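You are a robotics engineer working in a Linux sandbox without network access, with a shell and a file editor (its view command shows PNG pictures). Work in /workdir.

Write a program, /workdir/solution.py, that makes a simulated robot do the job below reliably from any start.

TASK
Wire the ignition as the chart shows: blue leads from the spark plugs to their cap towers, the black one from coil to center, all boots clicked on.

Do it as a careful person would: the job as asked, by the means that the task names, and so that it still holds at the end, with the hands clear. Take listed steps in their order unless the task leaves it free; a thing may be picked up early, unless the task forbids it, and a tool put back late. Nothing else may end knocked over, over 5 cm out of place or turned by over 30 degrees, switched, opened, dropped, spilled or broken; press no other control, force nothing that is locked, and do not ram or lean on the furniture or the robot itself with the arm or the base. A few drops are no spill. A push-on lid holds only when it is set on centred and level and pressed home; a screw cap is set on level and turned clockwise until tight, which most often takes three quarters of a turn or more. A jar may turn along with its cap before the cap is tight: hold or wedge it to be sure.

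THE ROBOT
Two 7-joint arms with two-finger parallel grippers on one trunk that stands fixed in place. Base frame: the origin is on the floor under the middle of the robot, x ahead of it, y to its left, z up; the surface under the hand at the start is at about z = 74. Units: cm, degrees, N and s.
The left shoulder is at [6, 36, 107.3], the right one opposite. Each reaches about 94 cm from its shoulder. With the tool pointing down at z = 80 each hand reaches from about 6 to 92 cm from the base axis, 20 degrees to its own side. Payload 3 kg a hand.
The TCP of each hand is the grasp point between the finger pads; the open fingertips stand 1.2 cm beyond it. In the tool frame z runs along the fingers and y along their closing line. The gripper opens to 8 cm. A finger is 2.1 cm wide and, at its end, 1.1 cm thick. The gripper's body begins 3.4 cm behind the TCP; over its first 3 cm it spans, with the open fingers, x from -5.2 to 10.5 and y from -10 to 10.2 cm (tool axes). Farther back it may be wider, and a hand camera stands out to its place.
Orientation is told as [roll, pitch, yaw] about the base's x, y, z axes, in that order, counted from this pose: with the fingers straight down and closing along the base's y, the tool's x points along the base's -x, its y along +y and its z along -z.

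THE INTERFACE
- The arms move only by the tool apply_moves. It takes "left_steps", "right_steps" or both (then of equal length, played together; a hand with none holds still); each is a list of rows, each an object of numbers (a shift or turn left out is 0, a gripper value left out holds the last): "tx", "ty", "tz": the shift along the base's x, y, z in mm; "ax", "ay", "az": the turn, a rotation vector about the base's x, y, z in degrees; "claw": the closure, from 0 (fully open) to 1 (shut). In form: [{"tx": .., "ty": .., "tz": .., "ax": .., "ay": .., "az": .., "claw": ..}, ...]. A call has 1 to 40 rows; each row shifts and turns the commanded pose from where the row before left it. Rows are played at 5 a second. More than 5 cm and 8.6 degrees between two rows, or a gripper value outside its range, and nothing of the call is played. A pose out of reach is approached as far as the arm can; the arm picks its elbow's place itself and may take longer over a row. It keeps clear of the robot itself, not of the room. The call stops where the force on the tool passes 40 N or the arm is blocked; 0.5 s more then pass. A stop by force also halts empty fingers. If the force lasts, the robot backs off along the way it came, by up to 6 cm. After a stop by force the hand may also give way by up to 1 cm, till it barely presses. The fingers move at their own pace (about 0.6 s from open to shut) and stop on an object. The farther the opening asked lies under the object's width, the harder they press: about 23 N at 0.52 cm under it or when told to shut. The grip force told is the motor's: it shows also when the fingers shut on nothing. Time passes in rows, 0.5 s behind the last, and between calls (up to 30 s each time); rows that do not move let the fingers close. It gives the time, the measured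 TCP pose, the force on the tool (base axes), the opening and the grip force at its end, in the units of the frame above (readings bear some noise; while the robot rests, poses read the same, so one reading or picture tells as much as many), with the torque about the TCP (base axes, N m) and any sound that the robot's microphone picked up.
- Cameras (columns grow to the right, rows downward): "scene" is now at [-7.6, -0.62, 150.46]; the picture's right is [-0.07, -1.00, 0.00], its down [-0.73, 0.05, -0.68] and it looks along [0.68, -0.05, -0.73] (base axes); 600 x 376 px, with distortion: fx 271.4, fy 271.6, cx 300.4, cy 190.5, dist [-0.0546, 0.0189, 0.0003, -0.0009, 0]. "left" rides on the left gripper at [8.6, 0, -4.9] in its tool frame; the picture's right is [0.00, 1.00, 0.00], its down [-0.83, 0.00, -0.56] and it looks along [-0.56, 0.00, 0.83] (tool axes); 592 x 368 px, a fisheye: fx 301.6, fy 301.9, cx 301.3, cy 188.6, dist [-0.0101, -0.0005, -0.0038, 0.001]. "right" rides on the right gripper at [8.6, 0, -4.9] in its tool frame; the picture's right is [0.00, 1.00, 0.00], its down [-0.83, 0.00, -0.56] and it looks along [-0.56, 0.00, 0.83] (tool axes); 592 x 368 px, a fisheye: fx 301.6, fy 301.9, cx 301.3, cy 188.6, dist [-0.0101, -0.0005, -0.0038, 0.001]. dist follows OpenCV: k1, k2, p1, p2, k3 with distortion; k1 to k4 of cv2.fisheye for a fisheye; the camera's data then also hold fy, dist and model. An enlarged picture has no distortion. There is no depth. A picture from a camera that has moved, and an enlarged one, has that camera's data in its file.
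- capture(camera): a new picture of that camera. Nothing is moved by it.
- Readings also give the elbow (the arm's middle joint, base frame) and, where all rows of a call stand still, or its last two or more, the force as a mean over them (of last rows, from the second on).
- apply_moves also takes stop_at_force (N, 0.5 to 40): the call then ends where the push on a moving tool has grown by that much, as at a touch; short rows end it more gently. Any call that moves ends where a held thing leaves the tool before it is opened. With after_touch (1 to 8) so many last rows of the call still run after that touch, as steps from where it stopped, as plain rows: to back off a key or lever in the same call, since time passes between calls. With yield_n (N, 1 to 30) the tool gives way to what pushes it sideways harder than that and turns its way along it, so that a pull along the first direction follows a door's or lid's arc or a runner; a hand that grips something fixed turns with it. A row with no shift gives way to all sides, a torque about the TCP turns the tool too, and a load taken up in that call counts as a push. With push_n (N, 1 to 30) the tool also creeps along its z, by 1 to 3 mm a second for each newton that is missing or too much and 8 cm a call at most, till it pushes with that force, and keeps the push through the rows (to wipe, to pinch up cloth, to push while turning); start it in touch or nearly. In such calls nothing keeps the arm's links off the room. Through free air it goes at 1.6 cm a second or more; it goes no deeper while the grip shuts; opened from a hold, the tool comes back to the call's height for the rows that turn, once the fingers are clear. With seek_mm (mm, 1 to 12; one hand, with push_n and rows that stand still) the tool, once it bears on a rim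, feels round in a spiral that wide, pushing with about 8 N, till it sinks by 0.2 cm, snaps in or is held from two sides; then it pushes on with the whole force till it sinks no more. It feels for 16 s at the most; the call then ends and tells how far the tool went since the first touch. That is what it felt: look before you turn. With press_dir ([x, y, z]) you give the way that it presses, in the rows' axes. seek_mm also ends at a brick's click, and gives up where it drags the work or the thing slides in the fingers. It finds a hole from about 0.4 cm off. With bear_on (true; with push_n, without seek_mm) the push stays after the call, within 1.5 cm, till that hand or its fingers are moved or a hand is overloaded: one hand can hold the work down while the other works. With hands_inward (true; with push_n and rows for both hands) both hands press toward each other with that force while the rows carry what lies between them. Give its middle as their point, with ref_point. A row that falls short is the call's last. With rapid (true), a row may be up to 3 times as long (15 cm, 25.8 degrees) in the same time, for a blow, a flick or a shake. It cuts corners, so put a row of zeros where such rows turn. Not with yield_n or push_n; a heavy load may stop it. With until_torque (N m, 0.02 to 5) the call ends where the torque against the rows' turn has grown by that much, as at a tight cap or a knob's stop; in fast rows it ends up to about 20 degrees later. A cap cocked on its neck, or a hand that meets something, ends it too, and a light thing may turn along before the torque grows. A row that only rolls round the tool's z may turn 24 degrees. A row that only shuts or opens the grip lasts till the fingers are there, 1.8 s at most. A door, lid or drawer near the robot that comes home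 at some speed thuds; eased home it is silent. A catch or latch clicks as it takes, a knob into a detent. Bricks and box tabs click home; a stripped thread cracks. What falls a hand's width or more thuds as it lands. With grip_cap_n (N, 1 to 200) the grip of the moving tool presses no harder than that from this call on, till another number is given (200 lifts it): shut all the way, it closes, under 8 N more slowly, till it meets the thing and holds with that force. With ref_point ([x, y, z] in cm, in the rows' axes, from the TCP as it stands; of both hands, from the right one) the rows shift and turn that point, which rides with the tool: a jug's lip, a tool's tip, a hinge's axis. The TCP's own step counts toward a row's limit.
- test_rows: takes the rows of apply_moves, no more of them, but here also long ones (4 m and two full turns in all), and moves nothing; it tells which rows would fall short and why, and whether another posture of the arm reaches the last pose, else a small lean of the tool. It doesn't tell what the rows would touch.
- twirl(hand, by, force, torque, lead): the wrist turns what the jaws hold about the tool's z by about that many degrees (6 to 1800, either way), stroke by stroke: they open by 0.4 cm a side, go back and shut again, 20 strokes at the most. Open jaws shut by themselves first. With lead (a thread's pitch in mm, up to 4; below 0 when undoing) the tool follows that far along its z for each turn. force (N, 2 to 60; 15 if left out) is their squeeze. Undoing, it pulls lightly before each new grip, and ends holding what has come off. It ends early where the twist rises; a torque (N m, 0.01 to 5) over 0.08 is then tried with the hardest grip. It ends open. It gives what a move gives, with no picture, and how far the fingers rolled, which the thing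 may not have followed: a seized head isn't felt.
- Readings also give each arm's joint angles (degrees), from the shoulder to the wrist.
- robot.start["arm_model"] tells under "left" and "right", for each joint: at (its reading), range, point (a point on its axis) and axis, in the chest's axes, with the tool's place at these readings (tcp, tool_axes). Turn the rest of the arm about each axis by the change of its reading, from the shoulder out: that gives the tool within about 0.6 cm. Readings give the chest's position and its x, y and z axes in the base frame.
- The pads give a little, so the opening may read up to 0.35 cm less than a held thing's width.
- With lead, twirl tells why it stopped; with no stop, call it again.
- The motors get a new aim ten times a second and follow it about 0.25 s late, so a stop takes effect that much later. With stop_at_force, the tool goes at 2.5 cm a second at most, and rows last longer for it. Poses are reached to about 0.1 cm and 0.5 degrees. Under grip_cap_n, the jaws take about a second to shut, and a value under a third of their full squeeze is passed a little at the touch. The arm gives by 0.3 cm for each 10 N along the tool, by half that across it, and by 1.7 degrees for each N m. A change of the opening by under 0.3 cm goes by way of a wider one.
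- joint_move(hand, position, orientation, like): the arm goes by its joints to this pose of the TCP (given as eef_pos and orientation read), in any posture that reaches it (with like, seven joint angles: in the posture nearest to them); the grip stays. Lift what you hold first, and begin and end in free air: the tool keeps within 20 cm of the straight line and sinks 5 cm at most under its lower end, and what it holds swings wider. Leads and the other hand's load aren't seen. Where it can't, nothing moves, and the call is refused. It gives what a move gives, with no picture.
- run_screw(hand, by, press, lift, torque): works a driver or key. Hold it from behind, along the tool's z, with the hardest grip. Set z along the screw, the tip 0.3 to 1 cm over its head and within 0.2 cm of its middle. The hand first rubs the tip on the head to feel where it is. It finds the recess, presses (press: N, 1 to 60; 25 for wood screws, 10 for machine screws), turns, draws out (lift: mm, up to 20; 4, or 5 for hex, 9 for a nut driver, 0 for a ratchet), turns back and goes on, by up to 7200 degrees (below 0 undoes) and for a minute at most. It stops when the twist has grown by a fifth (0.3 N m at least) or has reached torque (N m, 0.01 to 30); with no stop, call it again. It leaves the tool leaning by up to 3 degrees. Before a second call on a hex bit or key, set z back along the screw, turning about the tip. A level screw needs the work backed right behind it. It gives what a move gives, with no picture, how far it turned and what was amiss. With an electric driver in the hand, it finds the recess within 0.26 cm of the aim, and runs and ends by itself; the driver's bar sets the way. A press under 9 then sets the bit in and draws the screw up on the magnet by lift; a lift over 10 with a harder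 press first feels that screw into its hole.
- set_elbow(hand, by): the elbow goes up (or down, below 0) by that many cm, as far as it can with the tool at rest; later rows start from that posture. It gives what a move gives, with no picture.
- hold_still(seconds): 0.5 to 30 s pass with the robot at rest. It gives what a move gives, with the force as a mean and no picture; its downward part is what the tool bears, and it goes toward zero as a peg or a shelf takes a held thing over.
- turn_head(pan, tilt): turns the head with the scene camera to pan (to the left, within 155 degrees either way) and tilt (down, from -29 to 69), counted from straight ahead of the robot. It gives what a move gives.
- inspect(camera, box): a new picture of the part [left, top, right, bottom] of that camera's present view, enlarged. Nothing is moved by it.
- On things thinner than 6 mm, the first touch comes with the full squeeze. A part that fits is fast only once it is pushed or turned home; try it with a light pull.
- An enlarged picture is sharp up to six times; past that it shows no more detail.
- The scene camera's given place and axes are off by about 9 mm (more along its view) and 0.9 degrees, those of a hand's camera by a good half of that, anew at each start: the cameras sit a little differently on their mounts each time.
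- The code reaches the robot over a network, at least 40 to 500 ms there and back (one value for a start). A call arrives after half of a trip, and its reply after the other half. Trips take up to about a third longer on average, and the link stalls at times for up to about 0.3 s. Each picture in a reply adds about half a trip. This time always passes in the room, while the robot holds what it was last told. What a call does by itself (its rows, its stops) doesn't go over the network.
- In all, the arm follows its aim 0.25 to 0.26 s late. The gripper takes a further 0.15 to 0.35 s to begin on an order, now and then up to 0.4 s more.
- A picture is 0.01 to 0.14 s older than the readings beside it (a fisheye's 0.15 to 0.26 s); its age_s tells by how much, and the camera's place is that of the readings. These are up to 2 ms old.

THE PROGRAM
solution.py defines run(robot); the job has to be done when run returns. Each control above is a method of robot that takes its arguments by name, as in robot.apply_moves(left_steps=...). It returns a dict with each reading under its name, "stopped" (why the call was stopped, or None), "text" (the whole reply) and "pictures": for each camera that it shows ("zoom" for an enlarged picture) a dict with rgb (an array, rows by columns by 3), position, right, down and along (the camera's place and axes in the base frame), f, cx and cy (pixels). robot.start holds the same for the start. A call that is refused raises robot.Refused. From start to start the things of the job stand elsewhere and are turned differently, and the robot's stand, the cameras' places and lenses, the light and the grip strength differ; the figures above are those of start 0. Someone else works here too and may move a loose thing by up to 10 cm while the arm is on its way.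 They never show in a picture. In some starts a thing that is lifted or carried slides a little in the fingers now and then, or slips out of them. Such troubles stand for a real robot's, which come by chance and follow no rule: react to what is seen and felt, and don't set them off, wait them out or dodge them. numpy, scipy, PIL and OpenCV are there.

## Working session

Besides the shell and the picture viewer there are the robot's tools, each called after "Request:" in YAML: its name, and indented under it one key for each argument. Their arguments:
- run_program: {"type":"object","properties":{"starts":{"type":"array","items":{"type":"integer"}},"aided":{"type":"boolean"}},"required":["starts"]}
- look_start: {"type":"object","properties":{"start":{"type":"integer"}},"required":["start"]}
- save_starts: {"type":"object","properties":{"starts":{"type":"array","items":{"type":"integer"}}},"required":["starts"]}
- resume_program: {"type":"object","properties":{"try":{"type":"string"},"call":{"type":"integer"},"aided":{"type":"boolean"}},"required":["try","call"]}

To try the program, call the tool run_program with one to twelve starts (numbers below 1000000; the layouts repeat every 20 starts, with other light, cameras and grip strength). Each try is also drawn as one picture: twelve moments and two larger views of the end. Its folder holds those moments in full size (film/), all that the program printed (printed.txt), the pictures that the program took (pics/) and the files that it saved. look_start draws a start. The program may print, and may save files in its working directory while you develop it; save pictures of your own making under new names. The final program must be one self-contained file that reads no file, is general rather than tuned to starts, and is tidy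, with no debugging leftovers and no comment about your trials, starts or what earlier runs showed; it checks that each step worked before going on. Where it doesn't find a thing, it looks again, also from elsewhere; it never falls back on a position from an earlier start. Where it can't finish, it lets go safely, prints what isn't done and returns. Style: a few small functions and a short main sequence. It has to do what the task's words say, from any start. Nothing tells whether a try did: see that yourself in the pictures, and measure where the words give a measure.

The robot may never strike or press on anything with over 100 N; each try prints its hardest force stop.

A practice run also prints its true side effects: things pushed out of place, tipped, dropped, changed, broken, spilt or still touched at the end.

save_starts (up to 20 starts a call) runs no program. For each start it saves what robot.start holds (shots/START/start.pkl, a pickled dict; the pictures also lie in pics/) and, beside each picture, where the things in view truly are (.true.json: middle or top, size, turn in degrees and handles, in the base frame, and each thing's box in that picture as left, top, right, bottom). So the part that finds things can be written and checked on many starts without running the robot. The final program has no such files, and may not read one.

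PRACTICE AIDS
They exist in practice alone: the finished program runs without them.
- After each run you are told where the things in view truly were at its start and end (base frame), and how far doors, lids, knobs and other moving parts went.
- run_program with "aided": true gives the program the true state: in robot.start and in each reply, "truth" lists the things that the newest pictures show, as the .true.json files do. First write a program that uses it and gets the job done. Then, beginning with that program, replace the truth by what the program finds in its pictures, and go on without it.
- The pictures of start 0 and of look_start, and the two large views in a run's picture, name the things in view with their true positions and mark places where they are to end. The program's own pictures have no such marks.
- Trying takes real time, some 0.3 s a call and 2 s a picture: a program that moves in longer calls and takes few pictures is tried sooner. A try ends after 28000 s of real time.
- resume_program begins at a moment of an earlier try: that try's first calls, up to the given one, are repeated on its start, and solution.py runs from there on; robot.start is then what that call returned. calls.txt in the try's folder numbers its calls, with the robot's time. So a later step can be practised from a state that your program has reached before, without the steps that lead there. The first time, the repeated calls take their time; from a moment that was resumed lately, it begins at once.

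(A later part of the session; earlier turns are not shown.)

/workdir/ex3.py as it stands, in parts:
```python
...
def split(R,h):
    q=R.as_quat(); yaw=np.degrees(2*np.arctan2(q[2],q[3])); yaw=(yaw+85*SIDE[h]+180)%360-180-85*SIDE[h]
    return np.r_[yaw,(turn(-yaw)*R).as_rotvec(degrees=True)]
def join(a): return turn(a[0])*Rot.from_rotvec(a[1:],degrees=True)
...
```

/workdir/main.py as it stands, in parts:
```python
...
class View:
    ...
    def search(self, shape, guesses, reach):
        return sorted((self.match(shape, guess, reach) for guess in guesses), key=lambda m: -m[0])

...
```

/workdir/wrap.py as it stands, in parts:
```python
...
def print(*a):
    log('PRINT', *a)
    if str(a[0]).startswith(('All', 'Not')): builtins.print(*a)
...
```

```bash
cd /workdir && cat wrap.py fault.py ev.py mock.py m3.py
```

```text
# ---- dev wrapper ----
import builtins, sys, json, time, traceback
np.set_printoptions(precision=2, suppress=True, linewidth=250)
def log(*a): open('out.txt', 'a').write(' '.join(str(v) for v in a) + '\n')
def print(*a):
    log('PRINT', *a)
    if str(a[0]).startswith(('All', 'Not')): builtins.print(*a)
def callers():
    f, n = sys._getframe(2), []
    while f and f.f_code.co_name not in ('run', 'run0', 'wire'):
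        if f.f_code.co_name not in ('do', 'play', 'move', 'carry', 'call', '_do', '_look', '_boot'): n.append(f.f_code.co_name)
        f = f.f_back
    return '<'.join(n)
class Proxy:
    def __init__(s, robot): s.robot, s.start, s.Refused, s.n, s.last = robot, robot.start, robot.Refused, 0, None
    def __getattr__(s, name):
        def call(**kw):
            s.n += 1
            s.last = r = getattr(s.robot, name)(**kw)
            if 'left_eef_pos' in r and name != 'hold_still':
                extra = [l[:200] for l in r['text'].split('\n') if not l.startswith(('left_', 'right_', 'chest', 'head', 'time', 'left joints', 'right joints', 'stops so far')) and 'as was asked' not in l]
                hs = [h for h in SIDE if h + '_steps' in kw or kw.get('hand') == h]
                log('#%d' % s.n, r['time'], callers(), *[(h[0], r[h + '_eef_pos'], [round(a) for a in r[h + '_orientation']], [round(a) for a in r[h + '_ft_force']], r[h + '_grip_width']) for h in hs], *extra)
            return r
        return call
G = {}
look0, boot0, refine0, adjust0, wire0, run0 = Cell.look, View.boot, View.refine, adjust, wire, run
def _look(s, camera, point, half):
    v = look0(s, camera, point, half); v.truth = s.robot.last.get('truth', []); v.n = s.robot.n; v.cell = s
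    json.dump(dict(camera=camera, frame=v.frame.tolist(), mount=list(s.mounts[camera]), point=list(point), who=callers(), truth=v.truth,
                   hand=None if camera == 'scene' else [s.now[camera + '_eef_pos'], s.now[camera + '_orientation'], s.now[camera + '_grip_width']]), open('look_%03d.json' % v.n, 'w'), default=float)
    return v
def _refine(s, *a):
    r = refine0(s, *a); G['fits'].append(r); return r
def _boot(s, guesses, *a, **k):
    G['fits'] = []; t = time.time(); r = boot0(s, guesses, *a, **k)
    score, b = max(G['fits'], key=lambda m: m[0], default=(0, guesses[0])); g = guesses[len(guesses) // 2]
    d = g.inv() * b; msg = ''
    tr = [t for t in s.truth if 'boot' in t['name'] and np.linalg.norm(t['centre'] - b.at) < 3]
    if tr:
        tr = min(tr, key=lambda t: np.linalg.norm(t['centre'] - b.at)); msg = 'ERR %s true yaw %s tilt %s' % (np.array([.6, 0, -.9]) - b.inv() * np.array(tr['centre']), tr.get('yaw'), tr.get('tilt'))
    log('   FIT', s.n, callers(), s.camera, 'score %.2f' % score, b.at, b.turned.as_euler('xyz', degrees=True).round(), *(('vs guess', d.at, d.turned.as_rotvec(degrees=True).round(1)) if len(guesses) < 40 else ()), msg, '%.1fs' % (time.time() - t))
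    im = s.rgb[..., ::-1].copy()
    for c, _ in BOOT: cv2.polylines(im, [cv2.convexHull(np.int32(s.project(b * c) * 16))], True, (0, 255, 0), 1, cv2.LINE_AA, 4)
    cv2.putText(im, '%d %s %.2f' % (s.n, callers().split('<')[0], score), (5, 30), 0, 1, (0, 255, 255), 2)
    cv2.imwrite('fit_%03d.jpg' % s.n, im)
    return r
def adjust(views, board, mounts, parts, reach):
    b, m = adjust0(views, board, mounts, parts, reach); log('   BOARD', b.at - [69.5, -5, 87.25], '%.2f misfit %.2f' % (b.yaw(), m), *mounts.values()); return b, m
def wire(cell, lead):
    log('LEAD', lead.name, lead.first.seat.at, lead.second.seat.at); G['lead'] = lead.name; return wire0(cell, lead)
cables0 = View.cables
def _cables(s, colour, middle):
    ps = list(cables0(s, colour, middle)); im = s.rgb[..., ::-1].copy()
    for p in ps:
        ok = beside_board(s.cell, p.at) and fits_in(s.cell, s.camera, p)
        cv2.line(im, *[tuple(np.int32(s.project(p * (k * Y))).tolist()) for k in (0, 1)], (0, 255, 0) if ok else (0, 0, 255), 2)
    cv2.imwrite('cab_%03d.jpg' % s.n, im); log('   CABLES', s.n, s.camera, len(ps)); return ps
View.cables = _cables
Cell.look, View.boot, View.refine = _look, _boot, _refine
def run(robot):
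    G['seed'] = int(abs(sum(robot.start['left_eef_pos'])) * 100)
    try: run0(Proxy(robot))
    except Exception: log(traceback.format_exc()); builtins.print('CRASH')

# ---- dev: own practice drops ----
KINDS = ['lift'] * 9 + ['spread', 'fit1', 'fit2']
wire1, call0 = wire, Proxy.__getattr__
def wire(cell, lead):
    G.setdefault('rng', np.random.default_rng(G['seed'] + SALT)); G['fault'] = G['rng'].choice(KINDS); G['cell'] = cell
    return wire1(cell, lead)
def _getattr(s, name):
    f = call0(s, name)
    if name != 'apply_moves': return f
    def call(**kw):
        who, kind = callers(), G.get('fault'); hs = [h for h in SIDE if h + '_steps' in kw]; n = len(kw[hs[0] + '_steps'])
        hit = n > 5 and kind is not None and {'lift': who == 'hang<catch', 'spread': who == 'spread<catch', 'fit1': who == 'fit' and len(hs) == 2, 'fit2': who == 'fit' and len(hs) == 1}[kind]
        if not hit: return f(**kw)
        G['fault'] = None; k = int(G['rng'].integers(3, n - 1)); h = hs[G['rng'].integers(len(hs))]
        log('FAULT', kind, h, k, n)
        kw = {a: [dict(r) for r in v[:k + 2]] if a.endswith('_steps') else v for a, v in kw.items()}; kw[h + '_steps'][k - 2]['claw'] = .45
        f(**kw); f(**{h + '_steps': [{}, {}, {}]})
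        r = f(**{h + '_steps': [{'claw': 1}, {}]}); r['stopped'] = 'practice drop'
        return r
    return call
Proxy.__getattr__ = _getattr
import sys,re,glob,itertools
short={'the left hand lost its boot':'lostL','the right hand lost its boot':'lostR','there is no room to take that boot':'room','needs a better grip':'regrip','what lies there':'noboot','not where it was':'moved','hangs twisted':'twist','free boot is not':'nofree','no loose':'noloose','lies in the open':'nocable','missed the cable':'misscable','force on the tool changed':'guard','fell short':'short'}
for d in sorted(glob.glob('runs/%s_start*'%sys.argv[1]),key=lambda d:int(d.split('start')[1])):
    o=[];n=''
    for l in open(d+'/out.txt'):
        if l[0]=='#':
            n=l.split()[0]
            if 'lay_out' in l and 'park<lay_out' in l and (not o or not o[-1].startswith('LAY')): o.append('LAY'+n)
        if l.startswith('LEAD'): o.append('|| '+l.split()[2][:2])
        if l.startswith('FAULT'): o.append('F:'+''.join(l.split()[1:2]+[l.split()[3]]))
        if l.startswith('PRINT'): o.append(next((v for k,v in short.items() if k in l),'"'+l[6:70].strip()+'"')+n)
        if 'Traceback' in l: o.append('CRASH')
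    r=[]
    for k,g in itertools.groupby(o,key=lambda t:t.split('#')[0]):
        g=list(g); r.append(g[0]+('x%d'%len(g) if len(g)>1 else ''))
    print(d.split('start')[1]+':',' '.join(r))
import main,k4,numpy as np,sys
from main import *
np.set_printoptions(precision=1,suppress=True,linewidth=200)
class Robot:
    class Refused(Exception): pass
    def __init__(s):
        s.p={'left':Pose([61,17,111.5]),'right':Pose([52.6,-34.5,105.3])}; s.w={h:8. for h in SIDE}
        s.q={'left':np.array([12.8,4.3,6.2,106.7,-.5,69.1,19.2]),'right':np.array([1.9,-12.6,0,135.6,0,57.1,1.9])}
        s.start=s.read(); s.n=0; s.rows=0
    def read(s,t=''):
        r={'stopped':None,'text':t}
        for h in SIDE: r[h+'_eef_pos']=s.p[h].at; r[h+'_orientation']=s.p[h].turned.as_euler('xyz',degrees=True); r[h+'_grip_width']=s.w[h]
        return r
    def hold_still(s,seconds): return s.read()
    def joint_move(s,hand,position,orientation,like):
        s.p[hand]=Pose(position); s.q[hand]=k4.step(hand,np.array(like,float),s.p[hand].at,turn())[0]; return s.read()
    def apply_moves(s,left_steps=None,right_steps=None,**kw):
        t=''; s.n+=1
        for h,st in (('left',left_steps),('right',right_steps)):
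            if not st: continue
            assert 1<=len(st)<=40; s.rows+=len(st)
            if kw.get('stop_at_force')==20: st=st[:6]; t='heard: snap'
            worst=0; m=99; rng=np.array(k4.M[h]['range'])
            for r in st:
                d=np.array([r.get(k,0) for k in('tx','ty','tz')])/10; a=np.array([r.get(k,0) for k in('ax','ay','az')])
                assert np.linalg.norm(d)<=5 and np.linalg.norm(a)<=8.6,r
                s.p[h]=Pose(s.p[h].at+d,Rot.from_rotvec(a,degrees=True)*s.p[h].turned)
                if 'claw' in r: s.w[h]=max(8*(1-r['claw']),1.75)
                s.q[h],e=k4.step(h,s.q[h],s.p[h].at,s.p[h].turned); worst=max(worst,e)
                mm=np.minimum(s.q[h]-rng[:,0],rng[:,1]-s.q[h])
                if mm.min()<m: m=mm.min(); j=mm.argmin()+1
            if worst>.1 or m<4 or VERB:
                f=sys._getframe(1); names=[]
                while f: names.append(f.f_code.co_name); f=f.f_back
                print('  ',[n for n in names if n not in('do','play','move','carry','run','<module>','wire')],h,s.p[h].at,wrist(h,s.p[h].turned),'err %.2f margin %d j%d'%(worst,m,j),s.q[h].round().astype(int))
        return s.read(t)
VERB=len(sys.argv)>1
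TB=Pose([69.5,-5,87.25]); PARKED={'blue':[np.array([47,y,77.2]) for y in(16.5,21.3,26.1,30.9,-33.8,-38.6)],'black':[np.array([47,-29,77.2])]}
class V:
    def __init__(s,point): s.point=point
    def cables(s,c,m): return [Pose(m+[-8,-10*np.sign(m[1]),1.4],turn(y)) for y in (30,-150)]
    def boot(s,g,reach,colour=None,stiffness=0):
        if len(g)==39: return g[19]*(HANG.pop(0) if HANG else Pose())
        if len(g)>20:
            for l in PARKED.values(): l[:]=[p for p in l if np.linalg.norm(p-s.point)>2]
            return LYING.pop(0)(s.point) if LYING else Pose([*s.point[:2],77.2])
        return g[len(g)//2]
    def share(s,c,p): return 1
    def blobs(s,c,size,h): return list(PARKED[c])
LYING=[]; HANG=[]
main.Cell.look=lambda s,c,p,h:V(np.array(p))
main.spot_board=lambda v:TB
main.adjust=lambda *a:(TB,0)
main.read_chart=lambda v,b:[0,4,2,5,1,3]
w=main.wire
def wire(c,l): print(l.name,l.first.hand,l.first.seat.at,round(l.first.seat.yaw()),l.second.seat.at,round(l.second.seat.yaw())); w(c,l)
main.wire=wire
if __name__=='__main__':
    r=Robot(); main.run(r); print(r.n,r.rows)
import mock,main,sys
from mock import *
for y in (24,-36):
    print('lay out',y)
    r=Robot(); c=Cell(r); c.board=TB; c.park_empty(); play=c.play
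    def p2(steps,**k):
        play(steps,**k)
        for h in steps:
            if steps[h][0].get('claw')==1: c.now[h+'_grip_width']=.6
    c.play=p2
    lay_out(c,'blue',[np.array([55,y,75.])])
    for at,rv in (((0,0,0),(14,0,0)),((0,0,0),(-14,0,0)),((0,4,-4),(14,15,0)),((0,-4,-4),(-14,15,0)),((0,4,-4),(14,-15,0)),((0,-4,-4),(-14,-15,0)),((3,0,-3),(-14,0,27)),((3,0,-3),(14,0,27)),((3,0,-3),(-14,0,-27)),((3,0,-3),(14,0,-27)),((-3,4,-5),(80,0,0)),((-3,-4,-5),(-80,0,0))):
        print('case',y,at,rv)
        r=Robot(); c=Cell(r); c.board=TB; c.park_empty()
        PARKED['blue'][:]=[np.array([47,y,77.])]; HANG[:]=[Pose(at,Rot.from_rotvec(rv,degrees=True))]
        try: pick(c,'blue',[]); catch(c,'blue')
        except Trouble as t: print('   T',t)
```

```bash
cd /workdir && python3 ev.py 020; cat mont.py; for s in 2 10 9; do echo == $s; grep -E "FIT" runs/020_start$s/out.txt | awk '{ if ($6+0 < 0.5) print }' | cut -c1-220 | head -30; done
```

```text
0: || 3 F:fit15 lostL#97 || 6 F:lift14 lostL#162 regrip#196 || 5 F:fit28 lostR#297 lostL#310 || 2 F:lift5 lostR#390 || 1 F:spread6 "lead 1: practice drop"#483 regrip#503 || 4 noloose#571x3 nocable#619 noloose#636x2 nocable#667 noloose#684x2 nocable#715 noloose#732x2 nocable#763 noloose#780x2 nocable#811 noloose#828x2 nocable#859 noloose#876 "Stopped: lead 4 cannot be fitted"#876 "Not done: lead 4, coil lead"#876
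1: || 3 F:lift12 lostL#80 || 6 F:fit27 lostL#191 || 5 F:lift6 lostR#264 moved#277x2 guard#318 || 2 guard#394 F:spread4 lostR#429 short#433x19 "Not done: lead 2, lead 1, lead 4, coil lead"#454
2: || 3 F:lift25 lostL#80 moved#93 || 6 F:lift28 lostR#176 room#184 regrip#220 || 5 F:lift24 lostL#290 noboot#298 room#309 guard#334 noboot#342x2 guard#378 room#386 || 2 F:lift10 lostL#469 moved#482x2 LAY#526 nofree#547 lostR#566 || 1 noboot#616 room#627 noboot#638 nocable#658 guard#673 noboot#681 nocable#701 room#706 moved#739 regrip#763 F:fit23 lostR#806 || 4 room#869x3 LAY#919 regrip#952 F:fit24 lostL#995 lostR#1008 regrip#1042 "lead 4: the boot does not click on"#1100 || le F:lift13 lostR#1171 regrip#1205 twist#1233 nofree#1243 "All seven leads are clicked on."#1309
3: || 3 F:lift14 lostL#80 room#88 noboot#99 guard#124 noboot#132 || 6 F:lift10 lostR#215 || 5 guard#291 F:lift12 lostR#313 || 2 F:fit29 "lead 2: practice drop"#424 guard#434x2 || 1 F:lift30 lostL#532 room#540 noboot#551 LAY#579 || 4 room#644x3 LAY#694 regrip#726 F:fit214 lostL#769 || le F:lift10 lostR#846 "All seven leads are clicked on."#908
4: || 3 F:lift19 lostL#80 regrip#113 || 6 F:lift20 lostL#183 regrip#216 || 5 F:lift19 lostR#286x2 || 2 F:lift29 lostL#386 noboot#394 || 1 F:fit116 lostR#497 || 4 room#548x3 LAY#598 F:lift5 lostL#619 regrip#652 || le F:spread6 lostR#735 short#739x20 "Not done: coil lead"#761
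5: || 3 F:lift19 lostL#80 regrip#114 || 6 F:fit23 lostL#215 || 5 F:fit17 lostL#308 short#310 lostR#314 short#351 || 2 F:lift15 lostL#418 regrip#456 || 1 F:lift25 lostR#526 room#534 regrip#570x2 || 4 F:spread7 lostR#677 || le F:fit14 lostL#778 "All seven leads are clicked on."#823
6: || 3 F:lift12 lostL#80 room#88 || 6 F:lift12 lostR#171 || 5 F:lift27 lostL#251 noboot#259 room#270 guard#296 noboot#304 guard#325x2 noboot#355 || 2 guard#434 noboot#442 moved#458 guard#483 room#491 F:lift17 lostL#516 LAY#541 short#560x15 "Not done: lead 2, lead 1, lead 4, coil lead"#577
8: || 3 F:lift25 lostL#80 noboot#88 room#99 guard#124 noboot#132x2 guard#168 noboot#176x2 LAY#215 noboot#222x3 guard#269 noboot#277 || 6 F:lift11 lostR#360 || 5 noboot#426x2 moved#453 guard#478 noboot#486 moved#502 guard#527 noboot#535 room#546 guard#571 noboot#579x2 misscable#614 noboot#622 moved#638 guard#663 room#671 F:lift22 lostL#696 LAY#721 room#728 noboot#739 "Stopped: lead 5 cannot be fitted"#739 "Not done: lead 5, lead 2, lead 1, lead 4, coil lead"#745
9: || 3 F:lift8 lostL#80 || 6 lostL#158 F:fit23 lostL#211 || 5 F:lift15 lostL#284 guard#302 room#310 guard#335 noboot#343 regrip#379 || 2 F:lift16 lostL#449 || 1 "lead 1: stopped in row 3 (left hand): the force on the tool pass"#527 nofree#530x3 LAY#558 F:fit17 lostR#599 || 4 "lead 4: stopped in row 3 (left hand): the force on the tool pass"#661 nofree#664x3 LAY#692 room#699x2 "lead 4: stopped in row 3 (left hand): the force on the tool pass"#733 nofree#736x3 LAY#764 room#771 regrip#807 F:fit14 lostL#839 nofree#845x3 LAY#873 regrip#909 || le F:lift20 lostR#980 room#988 regrip#1024 moved#1040 regrip#1060 "All seven leads are clicked on."#1121
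10: || 3 F:lift29 lostL#80 room#88 moved#104 guard#129 room#137 noboot#148 guard#173 || 6 F:lift10 lostL#253 regrip#290 || 5 F:lift9 lostR#360 || 2 guard#436 F:lift3 lostL#458 room#466 guard#489 room#497x2 guard#533x2 || 1 guard#627 room#635x2 guard#669x2 room#695 LAY#723 F:lift11 lostR#744 || 4 F:lift3 lostR#828 moved#841 "lead 4: stopped in row 4 (right hand): the force on the tool pas"#864 "lead 4: stopped in row 3 (right hand): the force on the tool pas"#865x2 "lead 4: stopped in row 2 (right hand): the force on the tool pas"#867 "lead 4: stopped in row 3 (right hand): the force on the tool pas"#868 "lead 4: stopped in row 2 (right hand): the force on the tool pas"#869x3 lostR#872 moved#885 room#896 moved#912 guard#937 room#945x2 LAY#984 nofree#1005x3 LAY#1030 "Stopped: lead 4 cannot be fitted"#1032 "Not done: lead 4, coil lead"#1035
import sys, cv2, numpy as np, os
def mont(files,out,cols=2,W=600,H=377):
    ims=[]
    for f in files:
        im=cv2.imread(f) if isinstance(f,str) else f
        s=min(W/im.shape[1],H/im.shape[0])
        im=cv2.resize(im,None,fx=s,fy=s,interpolation=cv2.INTER_CUBIC if s>1 else cv2.INTER_AREA)
        c=np.zeros((H,W,3),np.uint8); c[:min(H,im.shape[0]),:min(W,im.shape[1])]=im[:H,:W]
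        if isinstance(f,str): cv2.putText(c,os.path.basename(f)[:-4],(3,14),0,0.5,(0,255,255),1)
        ims.append(c)
    while len(ims)%cols: ims.append(ims[0]*0)
    cv2.imwrite(out,np.vstack([np.hstack(ims[i:i+cols]) for i in range(0,len(ims),cols)]))
if __name__=='__main__':
    a=sys.argv
    W=int(a[3]); mont(a[4:],a[1],int(a[2]),W,int(W*0.628))
== 2
   FIT 91 pick left score 0.38 [69.9  22.6  76.29] [ 0.  3. 13.]  13.9s
   FIT 96 seize<pick left score 0.28 [69.02 24.5  76.13] [  7. -11.  17.] vs guess [-0.43  2.05 -0.2 ] [  7.2 -13.4   5.1]  2.2s
   FIT 301 pick left score 0.22 [61.34 22.65 75.9 ] [ 97.  15. -96.]  10.5s
   FIT 345 pick left score 0.21 [62.39 21.46 72.14] [-68.  13.  30.]  19.2s
   FIT 356 pick left score 0.23 [60.7  23.19 77.28] [  86.   14. -102.]  15.5s
   FIT 485 seize<pick left score 0.26 [46.86 35.02 73.4 ] [116. -64. 163.] vs guess [-1.5  -0.24 -0.21] [  1.5 -12.7   9.3] ERR [-0.79 -0.58  0.23] true yaw 1.0 tilt 104 3.4s
   FIT 501 seize<pick left score 0.23 [47.1  34.99 73.67] [112. -59. 163.] vs guess [-1.39  0.09 -0.31] [ -0.  -15.7   4.7] ERR [-0.61 -0.4   0.14] true yaw 1.0 tilt 104 1.9s
   FIT 541 seize<pick left score 0.38 [82.01 41.62 76.31] [-10.   1. 173.] vs guess [ 1.08  0.35 -0.38] [-13.4  -8.6  -2.1] ERR [ 1.17  0.22 -0.74] true yaw -175.0 tilt 61 2.6s
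   FIT 550 untwist<catch right score 0.27 [ 57.77  18.69 110.98] [-169.  -79.  -83.] vs guess [ 4.94  0.25 -0.73] [18.6 -6.7 -0.3] ERR [-0.04 -0.64  0.31] true yaw -99.0 tilt 96 6.2s
   FIT 559 untwist<catch right score 0.35 [ 58.09  14.57 110.5 ] [174. -69. -77.] vs guess [ 4.75 -0.07  3.42] [  6.5 -16.9  -3.6]  6.1s
   FIT 563 seize<catch right score 0.35 [ 56.6   14.88 110.12] [169. -71. -72.] vs guess [-0.58  1.43 -0.3 ] [-0.2  2.3 -1.4]  3.3s
   FIT 586 check_grip<catch left score 0.38 [ 59.62  18.38 102.79] [  2.  -0. -90.] vs guess [-0.6  -0.2   0.35] [ 1.6 -0.   0.2] ERR [-0.08  0.03 -0.61] true yaw -94.0 tilt 38 3.7s
   FIT 619 pick left score 0.22 [61.39 21.02 76.05] [ 90.  10. -59.]  14.7s
   FIT 641 pick left score 0.21 [61.64 22.33 74.91] [ 90.  21. -88.]  12.9s
   FIT 684 pick left score 0.19 [61.36 21.95 75.34] [ 99.  10. -88.]  8.1s
   FIT 738 untwist<catch right score 0.44 [ 55.09  28.21 107.34] [140. -87. -54.] vs guess [ 1.06 -2.78 -4.12] [-4.5  1.3 -2. ]  5.4s
   FIT 742 seize<catch right score 0.26 [ 54.71  26.58 109.22] [135. -77. -45.] vs guess [1.94 0.33 1.56] [ 4.3 -5.8 -7.1]  1.8s
   FIT 766 check_grip<catch left score 0.24 [ 61.61  16.85 103.81] [-92.  -3. -88.] vs guess [ 1.1  -1.38  1.6 ] [-0.1 -1.8 -3.5]  2.1s
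   FIT 828 untwist<catch right score 0.49 [ 57.76  18.45 105.98] [-177.  -79.  -95.] vs guess [-0.03  0.24 -0.13] [-1.9 -6.7  0.9] ERR [ 0.25  0.14 -0.47] true yaw -96.0 tilt 100 5.9s
   FIT 839 check_grip<catch left score 0.49 [ 60.09  17.87 102.59] [  0.   3. -91.] vs guess [ 0.07  0.08 -0.03] [ 0.1  3.5 -0.9] ERR [ 0.09 -0.01 -0.14] true yaw -89.0 tilt 0 2.8s
   FIT 1038 seize<catch right score 0.37 [ 61.36  27.74 106.11] [ 61. -69.  43.] vs guess [-0.55 -0.41  2.14] [-3.3 11.6  7.2] ERR [ 1.13  0.   -0.8 ] true yaw -21.0 tilt 105 2.3s
   FIT 1072 check_grip<catch right score 0.32 [ 60.28 -27.29 103.  ] [-0. -2. 88.] vs guess [ 0.44 -0.13  0.47] [-0.7 -2.1 -1.7] ERR [ 1.52 -0.05 -0.64] true yaw 87.0 tilt 22 2.6s
   FIT 1080 check_grip<click_on<fit right score 0.37 [54.92 -7.03 88.48] [ -2.  -1. -29.] vs guess [-0.64 -0.01  0.76] [-1.8 -1.3 -1.5] ERR [ 0.51  0.   -0.32] true yaw -29.0 tilt 22 3.8s
   FIT 1088 check_grip<click_on<fit right score 0.43 [55.32 -7.32 87.77] [ -3.  -1. -27.] vs guess [0.01 0.08 0.01] [-1.5 -1.2 -0.1] ERR [ 0.46  0.09 -0.32] true yaw -27.0 tilt 19 3.2s
   FIT 1096 check_grip<click_on<fit right score 0.44 [55.41 -7.13 87.83] [ -3.  -1. -27.] vs guess [-0.04  0.05  0.08] [-1.4 -1.3  0.3] ERR [ 0.37  0.04 -0.27] true yaw -26.0 tilt 18 3.2s
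   FIT 1112 untwist<catch right score 0.46 [ 56.01  21.64 109.49] [105. -55. -35.] vs guess [ 3.25  2.04 -3.57] [-19.7 -10.9 -30.9]  6.7s
   FIT 1220 untwist<catch right score 0.46 [ 65.41  28.72 101.36] [  8. -74.  63.] vs guess [ -5.35  -7.41 -10.06] [-18.5  18.9  -4.1]  7.3s
   FIT 1224 untwist<catch right score 0.47 [ 59.38  16.93 104.11] [-77. -52.  68.] vs guess [-1.79 -1.38  1.51] [-94.8  40.9  23.4]  7.4s
   FIT 1228 untwist<catch right score 0.47 [ 59.39  16.98 104.17] [-78. -51.  71.] vs guess [-1.74 -1.39  1.46] [-93.1  41.7  25.3]  7.1s
   FIT 1232 untwist<catch right score 0.43 [ 57.99  17.96 104.83] [-106.  -80.  111.] vs guess [-1.15  0.    0.43] [-84.6   8.1  12.8]  5.5s
== 10
   FIT 102 pick left score 0.40 [63.02 21.58 76.77] [ 0.  2. -9.]  14.3s
   FIT 107 seize<pick left score 0.18 [62.78 22.74 76.35] [ -0.   7. -22.] vs guess [-0.41  1.1  -0.43] [  0.7   5.3 -12.6]  4.5s
   FIT 151 pick left score 0.22 [74.02 20.2  75.59] [ 84. -11. -78.]  19.2s
   FIT 212 check_grip<catch left score 0.49 [ 60.19  17.78 102.69] [ -0.  -0. -90.] vs guess [0.03 0.02 0.03] [ 0.1 -0.   0.6] ERR [ 0.02 -0.01 -0.01] true yaw -90.0 tilt 1 5.3s
   FIT 264 pick left score 0.48 [53.99 23.65 75.65] [ 83.  53. -19.] ERR [ 0.8  -0.6   0.13] true yaw 9.0 tilt 124 8.8s
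   FIT 269 seize<pick left score 0.45 [53.95 23.69 75.64] [ 96.  57. -25.] vs guess [-0.03 -0.04 -0.03] [16.9 -3.3 -4.3] ERR [ 0.87 -0.31  0.23] true yaw 9.0 tilt 124 3.8s
   FIT 293 check_grip<catch left score 0.48 [ 60.1   17.99 100.98] [117.  -3. -87.] vs guess [ 0.14 -1.38 -0.04] [21.6  3.9  2.3] ERR [ 0.82 -0.42  0.12] true yaw -86.0 tilt 111 10.6s
   FIT 316 check_grip<catch left score 0.49 [ 60.29  -1.98 102.85] [  1.  -2. -90.] vs guess [0.01 0.09 0.05] [ 0.5 -1.5 -0.2] ERR [ 0.    0.   -0.04] true yaw -90.0 tilt 1 6.9s
   FIT 399 check_grip<catch left score 0.49 [ 60.2   18.15 102.83] [  0.  -3. -89.] vs guess [0.05 0.17 0.03] [ 0.3 -3.   0.7] ERR [ 0.1   0.01 -0.04] true yaw -89.0 tilt 1 4.4s
   FIT 587 check_grip<catch left score 0.48 [ 59.98  18.09 102.93] [ -0.  -0. -86.] vs guess [-0.   -0.04  0.02] [-0.1 -0.5  3.9] ERR [0.02 0.02 0.04] true yaw -89.0 tilt 4 4.4s
   FIT 733 pick right score 0.45 [ 70.13 -49.63  77.79] [-21.  -7.  28.] ERR [-0.56 -0.26  1.19] true yaw 21.0 tilt 25 10.6s
   FIT 839 pick right score 0.38 [ 47.67 -36.06  75.47] [-107.    0.  -33.]  12.9s
   FIT 844 seize<pick right score 0.19 [ 47.46 -36.2   75.24] [-111.    2.  -36.] vs guess [-0.1   0.28 -0.15] [-4.5  2.1  2.9]  1.8s
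   FIT 855 pick right score 0.44 [ 46.78 -37.8   75.41] [ 79.  37. -41.]  12.2s
   FIT 860 seize<pick right score 0.43 [ 46.77 -37.98  75.33] [ 93.  42. -58.] vs guess [ 0.14 -0.02  0.14] [ 25.  -12.6  -5.9]  2.0s
   FIT 883 pick right score 0.34 [ 47.63 -35.13  74.98] [-76. -12. -10.]  7.8s
   FIT 888 seize<pick right score 0.28 [ 47.36 -35.16  74.63] [-66.  -9.  -6.] vs guess [-0.33  0.25 -0.14] [10.4 -2.9  4.4]  4.4s
   FIT 910 pick right score 0.34 [ 47.66 -35.14  74.91] [-77. -11. -11.]  9.2s
   FIT 915 seize<pick right score 0.26 [ 47.29 -35.16  74.65] [-65. -16.  -8.] vs guess [-0.4   0.15 -0.13] [12.8 -4.3 -3.8]  1.7s
   FIT 994 pick right score 0.48 [ 54.26 -52.    75.76] [   4.  -12. -176.]  8.2s
   FIT 999 seize<pick right score 0.40 [ 53.62 -52.21  77.21] [  4. -36. 179.] vs guess [0.94 0.25 1.28] [ -1.6 -24.7  -3.2]  2.4s
   FIT 1008 untwist<catch left score 0.00 [ 58.   -33.32 106.35] [ 60. -86.  90.] vs guess [-0.  0. -5.] [-120.    0.    0.]  2.5s
   FIT 1017 untwist<catch left score 0.00 [ 58.   -33.32 106.35] [ 60. -86.  90.] vs guess [-0.  0. -5.] [-120.    0.    0.]  2.5s
   FIT 1026 untwist<catch left score 0.00 [ 58.   -33.32 106.35] [ 60. -86.  90.] vs guess [-0.  0. -5.] [-120.    0.    0.]  2.7s
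== 9
   FIT 105 untwist<catch right score 0.48 [ 57.92  18.72 105.84] [-176.  -83.  -95.] vs guess [-0.19  0.07 -0.36] [-1.3 -2.5  0.6] ERR [ 0.28 -0.03 -0.48] true yaw -90.0 tilt 94 16.2s
   FIT 194 check_grip<catch left score 0.47 [ 59.96  -1.96 102.6 ] [ -1.   0. -90.] vs guess [ 0.14  0.07 -0.06] [-1.2 -0.1  0.1] ERR [0.16 0.04 0.  ] true yaw -90.0 tilt 1 2.7s
   FIT 346 pick left score 0.21 [51.15 22.94 73.55] [-80. -12. -97.]  8.9s
   FIT 533 untwist<catch right score 0.00 [ 63.69  29.37 106.35] [ 60. -86. -90.] vs guess [-0.  0. -5.] [-120.    0.    0.]  4.2s
   FIT 542 untwist<catch right score 0.00 [ 63.69  29.37 106.35] [ 60. -86. -90.] vs guess [-0.  0. -5.] [-120.    0.    0.]  5.4s
   FIT 551 untwist<catch right score 0.00 [ 63.69  29.37 106.35] [ 60. -86. -90.] vs guess [-0.  0. -5.] [-120.    0.    0.]  6.1s
   FIT 612 seize<catch right score 0.44 [ 57.72  21.38 107.28] [ 39. -79.  54.] vs guess [-0.39 -0.84  0.37] [12.9  1.3 -1.8] ERR [ 1.41 -0.55 -1.23] true yaw -89.0 tilt 96 2.7s
   FIT 622 check_grip<catch right score 0.37 [ 60.24  -7.9  103.31] [ 2.  0. 91.] vs guess [ 0.13 -0.18  0.72] [2.4 0.6 1.3] ERR [ 1.49 -0.25 -0.47] true yaw 97.0 tilt 17 3.0s
   FIT 667 untwist<catch right score 0.00 [ 63.46  30.65 106.35] [ 60. -86. -90.] vs guess [-0.  0. -5.] [-120.    0.    0.]  2.9s
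   FIT 676 untwist<catch right score 0.00 [ 63.46  30.65 106.35] [ 60. -86. -90.] vs guess [-0.  0. -5.] [-120.    0.    0.]  4.6s
   FIT 685 untwist<catch right score 0.00 [ 63.46  30.65 106.35] [ 60. -86. -90.] vs guess [-0.  0. -5.] [-120.    0.    0.]  4.1s
   FIT 739 untwist<catch right score 0.00 [ 63.28  31.19 106.35] [ 60. -86. -90.] vs guess [ 0.  0. -5.] [-120.    0.    0.]  4.9s
   FIT 748 untwist<catch right score 0.00 [ 63.28  31.19 106.35] [ 60. -86. -90.] vs guess [ 0.  0. -5.] [-120.    0.    0.]  2.9s
   FIT 757 untwist<catch right score 0.00 [ 63.28  31.19 106.35] [ 60. -86. -90.] vs guess [ 0.  0. -5.] [-120.    0.    0.]  4.5s
   FIT 848 untwist<catch left score 0.00 [ 58.03 -33.24 106.35] [ 60. -86.  90.] vs guess [-0.  0. -5.] [-120.    0.    0.]  2.7s
   FIT 857 untwist<catch left score 0.00 [ 58.03 -33.24 106.35] [ 60. -86.  90.] vs guess [-0.  0. -5.] [-120.    0.    0.]  3.2s
   FIT 866 untwist<catch left score 0.00 [ 58.03 -33.24 106.35] [ 60. -86.  90.] vs guess [-0.  0. -5.] [-120.    0.    0.]  2.6s
   FIT 901 untwist<catch left score 0.41 [ 64.85 -32.72 103.13] [-130.  -83.   54.] vs guess [-2.77  1.16  1.54] [14.3 -1.4  4.5] ERR [ 1.15  0.13 -2.05] true yaw 101.0 tilt 150 5.1s
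   FIT 905 seize<catch left score 0.46 [ 65.47 -31.93 103.83] [-158.  -64.   88.] vs guess [0.82 0.72 0.55] [  5.2 -20.1   2.7] ERR [ 1.71  0.71 -2.01] true yaw 101.0 tilt 150 1.5s
   FIT 938 check_grip<catch left score 0.29 [ 58.56  18.1  103.73] [  0.  -2. -91.] vs guess [ 0.03 -1.43  1.07] [-0.3 -1.8 -0.5] ERR [ 2.25 -1.62  0.18] true yaw -102.0 tilt 44 2.5s
   FIT 991 pick right score 0.48 [ 73.88 -29.99  74.51] [ -86.  -12. -176.]  8.0s
   FIT 1043 seize<catch right score 0.29 [ 59.01  22.37 111.1 ] [ 29. -61.  48.] vs guess [-1.16 -1.91 -1.66] [-5.   6.3 -2.8]  1.7s
   FIT 1056 seize<catch right score 0.47 [ 56.71  19.32 113.63] [-145.  -78. -130.] vs guess [1.75 1.14 0.99] [ 0.  -7.4 21.4]  1.9s
   FIT 1063 check_grip<catch right score 0.31 [ 59.24  -7.25 103.48] [ 3. -3. 88.] vs guess [0.27 0.57 0.82] [ 3.3 -2.4 -2.2]  2.4s
   FIT 1075 untwist<catch right score 0.48 [ 58.21  19.45 106.54] [-15. -86. 107.] vs guess [ 0.46 -0.22 -1.14] [1.9 7.6 1. ]  5.9s
   FIT 1086 check_grip<catch left score 0.46 [ 60.12  18.47 102.95] [ -0.   2. -89.] vs guess [-0.44  0.03  0.46] [-0.4  2.2  1. ]  2.7s
```

```bash
cd /workdir && python3 - <<'E'
import glob,re,collections,numpy as np
S=collections.defaultdict(list)
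for f in glob.glob('runs/0[12][0789]_start*/out.txt'):
    if not re.search('0(17|18|20)_',f): continue
    for l in open(f):
        if l.startswith('   FIT'):
            p=l.split(); S[p[2]].append(float(p[5]))
for k,v in S.items():
    print(k,len(v),np.histogram(v,bins=[0,.2,.3,.33,.36,.39,.42,.45,.48,.51,.55,.6,1])[0])
print([0,.2,.3,.33,.36,.39,.42,.45,.48,.51,.55,.6,1])
E
```

```text
pick 350 [ 11  24   9   8   3   4   5   3   6   7  66 204]
seize<pick 225 [  3  12   2   0   1   2   1   1   3   2  25 173]
untwist<catch 132 [15  1  1  1  0  1  4  4  7 33 64  1]
seize<catch 178 [  0   3   0   2   1   2   1   2   0  14 135  18]
check_grip<catch 294 [  1   6   2   1   3   1   0   8  32 113 109  18]
check_grip<click_on<fit 232 [  0   0   0   0   1   1   2   3  18  64 120  23]
seize<unplug 19 [ 0  0  0  0  0  0  2  0  1  0  3 13]
catch 113 [ 0  0  1  0  8  1  3  3  2  0 31 64]
[0, 0.2, 0.3, 0.33, 0.36, 0.39, 0.42, 0.45, 0.48, 0.51, 0.55, 0.6, 1]
```

```bash
cd /workdir && for p in "1 425 436" "4 731 742" "6 545 563"; do set -- $p; echo == $1; awk -v a=$2 -v b=$3 '/^#/{n=substr($1,2)+0} n>=a && n<=b' runs/020_start$1/out.txt | cut -c1-330; done; head -c 1500 runs/020_start1/calls.txt; ls runs/020_start1 | grep -v -E "^(fit|look|cab)_"
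```

```text
== 1
#425 709.7 seize<catch ('l', [57.5, -28.9, 105.78], [176, -79, 96], [0, 0, 0], 5.61)
#426 711.2 seize<catch ('l', [57.5, -28.9, 105.8], [176, -79, 96], [0, 0, 0], 1.71)
FAULT spread right 4 14
#427 713.0 spread<catch ('l', [58.57, -17.34, 104.2], [1, -61, -90], [0, 0, 0], 1.71) ('r', [58.75, -34.8, 120.04], [0, -7, 90], [-1, 1, 0], 4.39)
#428 714.2 spread<catch ('r', [58.74, -34.83, 120.05], [0, -7, 90], [0, 0, 1], 4.39)
#429 715.5 spread<catch ('r', [58.74, -34.83, 120.05], [0, -7, 90], [1, -1, 0], 0.0)
PRINT lead 2: the right hand lost its boot
#430 716.7 release<park<park_empty ('r', [58.74, -34.83, 120.05], [0, -7, 90], [-1, 0, -1], 2.72)
#431 719.5 park<park_empty ('r', [52.21, -34.05, 104.94], [0, 0, 0], [0, -1, 0], 2.72)
#432 720.4 park<park_empty ('r', [52.0, -34.03, 105.0], [0, 0, 0], [0, -1, 0], 2.72)
#433 725.4 hang<catch ('l', [55.02, -19.71, 110.59], [0, -7, -90], [3, 7, 0], 1.71) left hand out of reach, approached as far as the arm can: row 11 (row 11: the arm would meet the other arm; short by 1.9 cm and 0.0 degrees)
PRINT lead 2: a hand fell short of its aim
#434 726.1 hang<catch ('l', [54.97, -19.67, 110.59], [0, -7, -90], [4, 5, 0], 1.71) left hand out of reach, approached as far as the arm can: row 1 (row 1: the arm would meet the other arm; short by 1.5 cm and 0.0 degrees)
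PRINT lead 2: a hand fell short of its aim
#435 726.9 hang<catch ('l', [54.97, -19.67, 110.59], [0, -7, -90], [3, 5, 0], 1.71) left hand out of reach, approached as far as the arm can: row 1 (row 1: the arm would meet the other arm; short by 1.6 cm and 0.0 degrees)
PRINT lead 2: a hand fell short of its aim
#436 727.7 hang<lay_out ('l', [54.97, -19.67, 110.59], [0, -7, -90], [3, 6, -1], 1.71) left hand out of reach, approached as far as the arm can: row 1 (row 1: the arm would meet the other arm; short by 1.5 cm and 0.0 degrees)
PRINT lead 2: a hand fell short of its aim
== 4
#731 1536.2 seize<catch ('l', [58.0, -26.58, 107.71], [-140, -85, 51], [0, 0, 0], 5.63)
#732 1538.3 seize<catch ('l', [58.0, -26.58, 107.73], [-137, -85, 47], [0, 0, 0], 1.76)
FAULT spread right 6 12
#733 1540.7 spread<catch ('l', [59.34, -10.46, 104.08], [-2, -36, -88], [0, -1, 0], 1.72) ('r', [58.83, -31.88, 110.94], [0, -7, 90], [0, 0, 0], 4.45)
#734 1542.2 spread<catch ('r', [58.83, -31.87, 110.97], [0, -7, 90], [0, -1, 0], 4.45)
#735 1543.8 spread<catch ('r', [58.83, -31.87, 110.97], [0, -7, 90], [0, 0, 0], 0.0)
PRINT coil lead: the right hand lost its boot
#736 1545.3 release<park<park_empty ('r', [58.83, -31.87, 110.97], [0, -7, 90], [1, 0, 0], 2.71)
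#737 1548.5 park<park_empty ('r', [52.27, -33.96, 104.86], [0, 0, 0], [1, 0, 0], 2.71)
#738 1550.0 park<park_empty ('r', [52.02, -34.03, 105.02], [0, 0, 0], [0, 1, 1], 2.71)
#739 1555.7 hang<catch ('l', [54.83, -19.26, 110.98], [0, -7, -88], [0, 0, -2], 1.72) left hand out of reach, approached as far as the arm can: row 12 (row 12: the arm would meet the other arm; short by 1.2 cm and 0.0 degrees)
PRINT coil lead: a hand fell short of its aim
#740 1556.8 hang<catch ('l', [54.84, -19.26, 111.03], [0, -7, -88], [0, -1, -2], 1.72) left hand out of reach, approached as far as the arm can: row 1 (row 1: the arm would meet the other arm; short by 1.6 cm and 0.0 degrees)
PRINT coil lead: a hand fell short of its aim
#741 1557.9 hang<catch ('l', [54.84, -19.26, 111.03], [0, -7, -88], [1, -1, -3], 1.72) left hand out of reach, approached as far as the arm can: row 1 (row 1: the arm would meet the other arm; short by 1.8 cm and 0.0 degrees)
PRINT coil lead: a hand fell short of its aim
#742 1558.9 hang<lay_out ('l', [54.84, -19.26, 111.03], [0, -7, -88], [2, -1, -3], 1.72) left hand out of reach, approached as far as the arm can: row 1 (row 1: the arm would meet the other arm; short by 1.5 cm and 0.0 degrees)
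PRINT coil lead: a hand fell short of its aim
== 6
#547 1005.4 release<pick ('l', [52.0, 33.99, 104.98], [0, 0, 0], [0, 0, 0], 2.68)
#548 1008.5 pick ('l', [68.08, 22.26, 89.01], [0, 0, 0], [1, 0, 0], 2.68)
   FIT 551 pick left score 0.61 [68.46 22.01 74.7 ] [ 89.  -2. -30.] ERR [ 0.03 -0.2  -0.01] true yaw -29.0 tilt 91 14.3s
#552 1020.2 pick ('l', [70.26, 20.94, 89.0], [0, 0, -31], [0, 0, 0], 2.68)
#553 1021.7 seize<pick ('l', [70.41, 20.85, 79.38], [0, 0, -30], [0, 0, 0], 2.68)
   FIT 556 seize<pick left score 0.61 [68.5  21.99 74.76] [ 89.  -2. -30.] vs guess [0.05 0.06 0.  ] [0.5 0.3 0.1] ERR [ 0.07 -0.13 -0.01] true yaw -29.0 tilt 91 2.1s
#557 1025.9 seize<pick ('l', [70.31, 20.94, 78.23], [0, 0, -30], [0, 0, 0], 2.68)
#558 1027.7 seize<pick ('l', [70.47, 20.82, 75.48], [0, 0, -30], [1, -1, 0], 2.68)
#559 1029.2 seize<pick ('l', [70.47, 20.82, 75.5], [0, 0, -30], [0, -1, -1], 0.93)
#560 1033.4 hang<catch ('l', [78.57, 14.59, 110.41], [0, 2, -30], [0, 0, 0], 0.93) left hand out of reach, approached as far as the arm can: row 17 (row 17: the arm is stretched; short by 2.2 cm and 0.0 degrees)
PRINT lead 2: a hand fell short of its aim
#561 1034.3 hang<catch ('l', [78.46, 14.61, 110.85], [0, 2, -30], [0, 0, -1], 0.93) left hand out of reach, approached as far as the arm can: row 1 (row 1: the arm is stretched; short by 1.2 cm and 0.0 degrees)
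PRINT lead 2: a hand fell short of its aim
#562 1035.2 hang<catch ('l', [78.23, 14.67, 111.49], [0, 2, -30], [0, 0, 0], 0.93) left hand out of reach, approached as far as the arm can: row 1 (row 1: the arm is stretched; short by 0.8 cm and 0.0 degrees)
PRINT lead 2: a hand fell short of its aim
#563 1036.2 hang<catch ('l', [78.17, 14.72, 111.74], [0, 2, -30], [-1, 0, -1], 0.93) left hand out of reach, approached as far as the arm can: row 1 (row 1: the arm is stretched; short by 1.2 cm and 0.0 degrees)
PRINT lead 2: a hand fell short of its aim
1 1.3 s apply_moves
2 2.5 s apply_moves
3 3.2 s joint_move
4 4.0 s apply_moves
5 5.8 s apply_moves
6 6.7 s joint_move
7 7.8 s hold_still
8 7.8 s capture
9 7.9 s inspect
10 10.3 s hold_still
11 10.3 s capture
12 10.4 s inspect
13 11.3 s apply_moves
14 14.6 s apply_moves
15 15.7 s hold_still
16 15.7 s capture
17 15.8 s inspect
18 18.4 s apply_moves
19 19.8 s apply_moves
20 20.8 s hold_still
21 20.9 s capture
22 21.0 s inspect
23 21.9 s apply_moves
24 24.3 s apply_moves
25 25.4 s hold_still
26 25.4 s capture
27 25.5 s inspect
28 26.3 s apply_moves
29 29.5 s apply_moves
30 30.6 s hold_still
31 30.6 s capture
32 30.7 s inspect
33 31.5 s apply_moves
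34 35.9 s apply_moves
35 37.5 s joint_move
36 38.2 s apply_moves
37 41.0 s apply_moves
38 42.1 s hold_still
39 42.1 s capture
40 42.2 s inspect
41 43.0 s apply_moves
42 44.4 s apply_moves
43 45.5 s hold_still
44 45.5 s capture
45 45.6 s inspect
46 46.5 s apply_moves
47 48.7 s apply_moves
48 49.7 s hold_still
49 49.8 s capture
50 49.9 s inspect
51 50.7 s apply_moves
52 53.9 s apply_moves
53 54.9 s hold_still
54 55.0 s capture
55 55.1 s inspect
56 55.9 s apply_moves
57 59.8 s apply_moves
58 61.5 s joint_move
59 66.9 s hold_still
60 67.0 s capture
61 67.1 s inspect
62 68.8 s hold_still
63 68.9 s capture
64 69.0 s inspect
65 70.2 s apply_moves
66 73.0 s apply_moves
67 74.0 s hold_still
68 74.1 s capture
69 74.2 s inspect
70 84.1 s apply_moves
71 85.3 s apply_moves
72 86.3 s hold_still
73 86.4 s capture
74 86.5 s inspect
75 89.2 s apply_movecalls.txt
film
film.png
out.txt
pics
printed.txt
solution.py
```

```bash
cd /workdir && python3 - <<'E'
import glob,re,collections,numpy as np
for f in sorted(glob.glob('runs/0[12][0789]_start*/out.txt')):
    if not re.search('0(17|18|20)_',f): continue
    S=collections.defaultdict(list); col=''
    for l in open(f):
        if l.startswith('LEAD'): col='K' if 'coil' in l else 'B'
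        if l.startswith('   FIT'):
            p=l.split(); S[col+p[2][:9]].append(float(p[5]))
    print(f[5:16],' '.join('%s %.2f'%(k,np.median(v)) for k,v in sorted(S.items())))
E
```

```text
017_start0/ Bcatch 0.61 Bcheck_gri 0.54 Bpick 0.66 Bseize<cat 0.57 Bseize<pic 0.64 Kcatch 0.56 Kcheck_gri 0.48 Kpick 0.61 Kseize<cat 0.56 Kseize<pic 0.61 Kseize<unp 0.57
017_start3/ Bcatch 0.60 Bcheck_gri 0.54 Bpick 0.66 Bseize<cat 0.57 Bseize<pic 0.65 Kcatch 0.59 Kcheck_gri 0.54 Kpick 0.63 Kseize<cat 0.56 Kseize<pic 0.63 Kseize<unp 0.56
017_start7/ Bcatch 0.61 Bcheck_gri 0.54 Bpick 0.65 Bseize<cat 0.57 Bseize<pic 0.64 Kcatch 0.57 Kcheck_gri 0.52 Kpick 0.63 Kseize<cat 0.59 Kseize<pic 0.62
018_start1/ Bcatch 0.61 Bcheck_gri 0.56 Bpick 0.59 Bseize<cat 0.57 Bseize<pic 0.62
018_start10 Bcatch 0.62 Bcheck_gri 0.55 Bpick 0.60 Bseize<cat 0.56 Bseize<pic 0.62
018_start2/ Bcatch 0.57 Bcheck_gri 0.56 Bpick 0.63 Bseize<cat 0.56 Bseize<pic 0.63 Bseize<unp 0.61
018_start4/ Bcatch 0.61 Bcheck_gri 0.56 Bpick 0.63 Bseize<cat 0.56 Bseize<pic 0.62 Bseize<unp 0.62
018_start5/ Bcatch 0.61 Bcheck_gri 0.55 Bpick 0.61 Bseize<cat 0.58 Bseize<pic 0.64 Bseize<unp 0.62
018_start6/ Bcatch 0.59 Bcheck_gri 0.55 Bpick 0.62 Bseize<cat 0.58 Bseize<pic 0.62 Bseize<unp 0.65
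018_start8/ Bcatch 0.62 Bcheck_gri 0.57 Bpick 0.59 Bseize<cat 0.56 Bseize<pic 0.62
018_start9/ Bcatch 0.58 Bcheck_gri 0.54 Bpick 0.57 Bseize<cat 0.57 Bseize<pic 0.63 Bseize<unp 0.65
020_start0/ Bcheck_gri 0.54 Bpick 0.64 Bseize<cat 0.58 Bseize<pic 0.64 Bseize<unp 0.66 Buntwist<c 0.55
020_start1/ Bcheck_gri 0.56 Bpick 0.64 Bseize<cat 0.56 Bseize<pic 0.64 Bseize<unp 0.66 Buntwist<c 0.52
020_start10 Bcheck_gri 0.55 Bpick 0.57 Bseize<cat 0.57 Bseize<pic 0.59 Buntwist<c 0.57
020_start2/ Bcheck_gri 0.55 Bpick 0.60 Bseize<cat 0.55 Bseize<pic 0.62 Bseize<unp 0.63 Buntwist<c 0.51 Kcheck_gri 0.58 Kpick 0.59 Kseize<cat 0.55 Kseize<pic 0.61 Kuntwist<c 0.46
020_start3/ Bcheck_gri 0.55 Bpick 0.64 Bseize<cat 0.57 Bseize<pic 0.63 Bseize<unp 0.46 Buntwist<c 0.56 Kcheck_gri 0.45 Kpick 0.61 Kseize<cat 0.58 Kseize<pic 0.59 Kuntwist<c 0.58
020_start4/ Bcheck_gri 0.56 Bpick 0.61 Bseize<cat 0.57 Bseize<pic 0.61 Buntwist<c 0.57 Kpick 0.66 Kseize<cat 0.58 Kseize<pic 0.62 Kuntwist<c 0.57
020_start5/ Bcheck_gri 0.55 Bpick 0.64 Bseize<cat 0.58 Bseize<pic 0.64 Bseize<unp 0.67 Buntwist<c 0.56 Kcheck_gri 0.51 Kpick 0.65 Kseize<cat 0.55 Kseize<pic 0.65 Kuntwist<c 0.56
020_start6/ Bcheck_gri 0.54 Bpick 0.60 Bseize<cat 0.58 Bseize<pic 0.61 Buntwist<c 0.56
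020_start8/ Bcheck_gri 0.54 Bpick 0.27 Bseize<cat 0.58 Bseize<pic 0.58 Buntwist<c 0.56
020_start9/ Bcheck_gri 0.55 Bpick 0.63 Bseize<cat 0.55 Bseize<pic 0.63 Bseize<unp 0.64 Buntwist<c 0.41 Kcheck_gri 0.51 Kpick 0.56 Kseize<cat 0.49 Kseize<pic 0.59 Kuntwist<c 0.55
```

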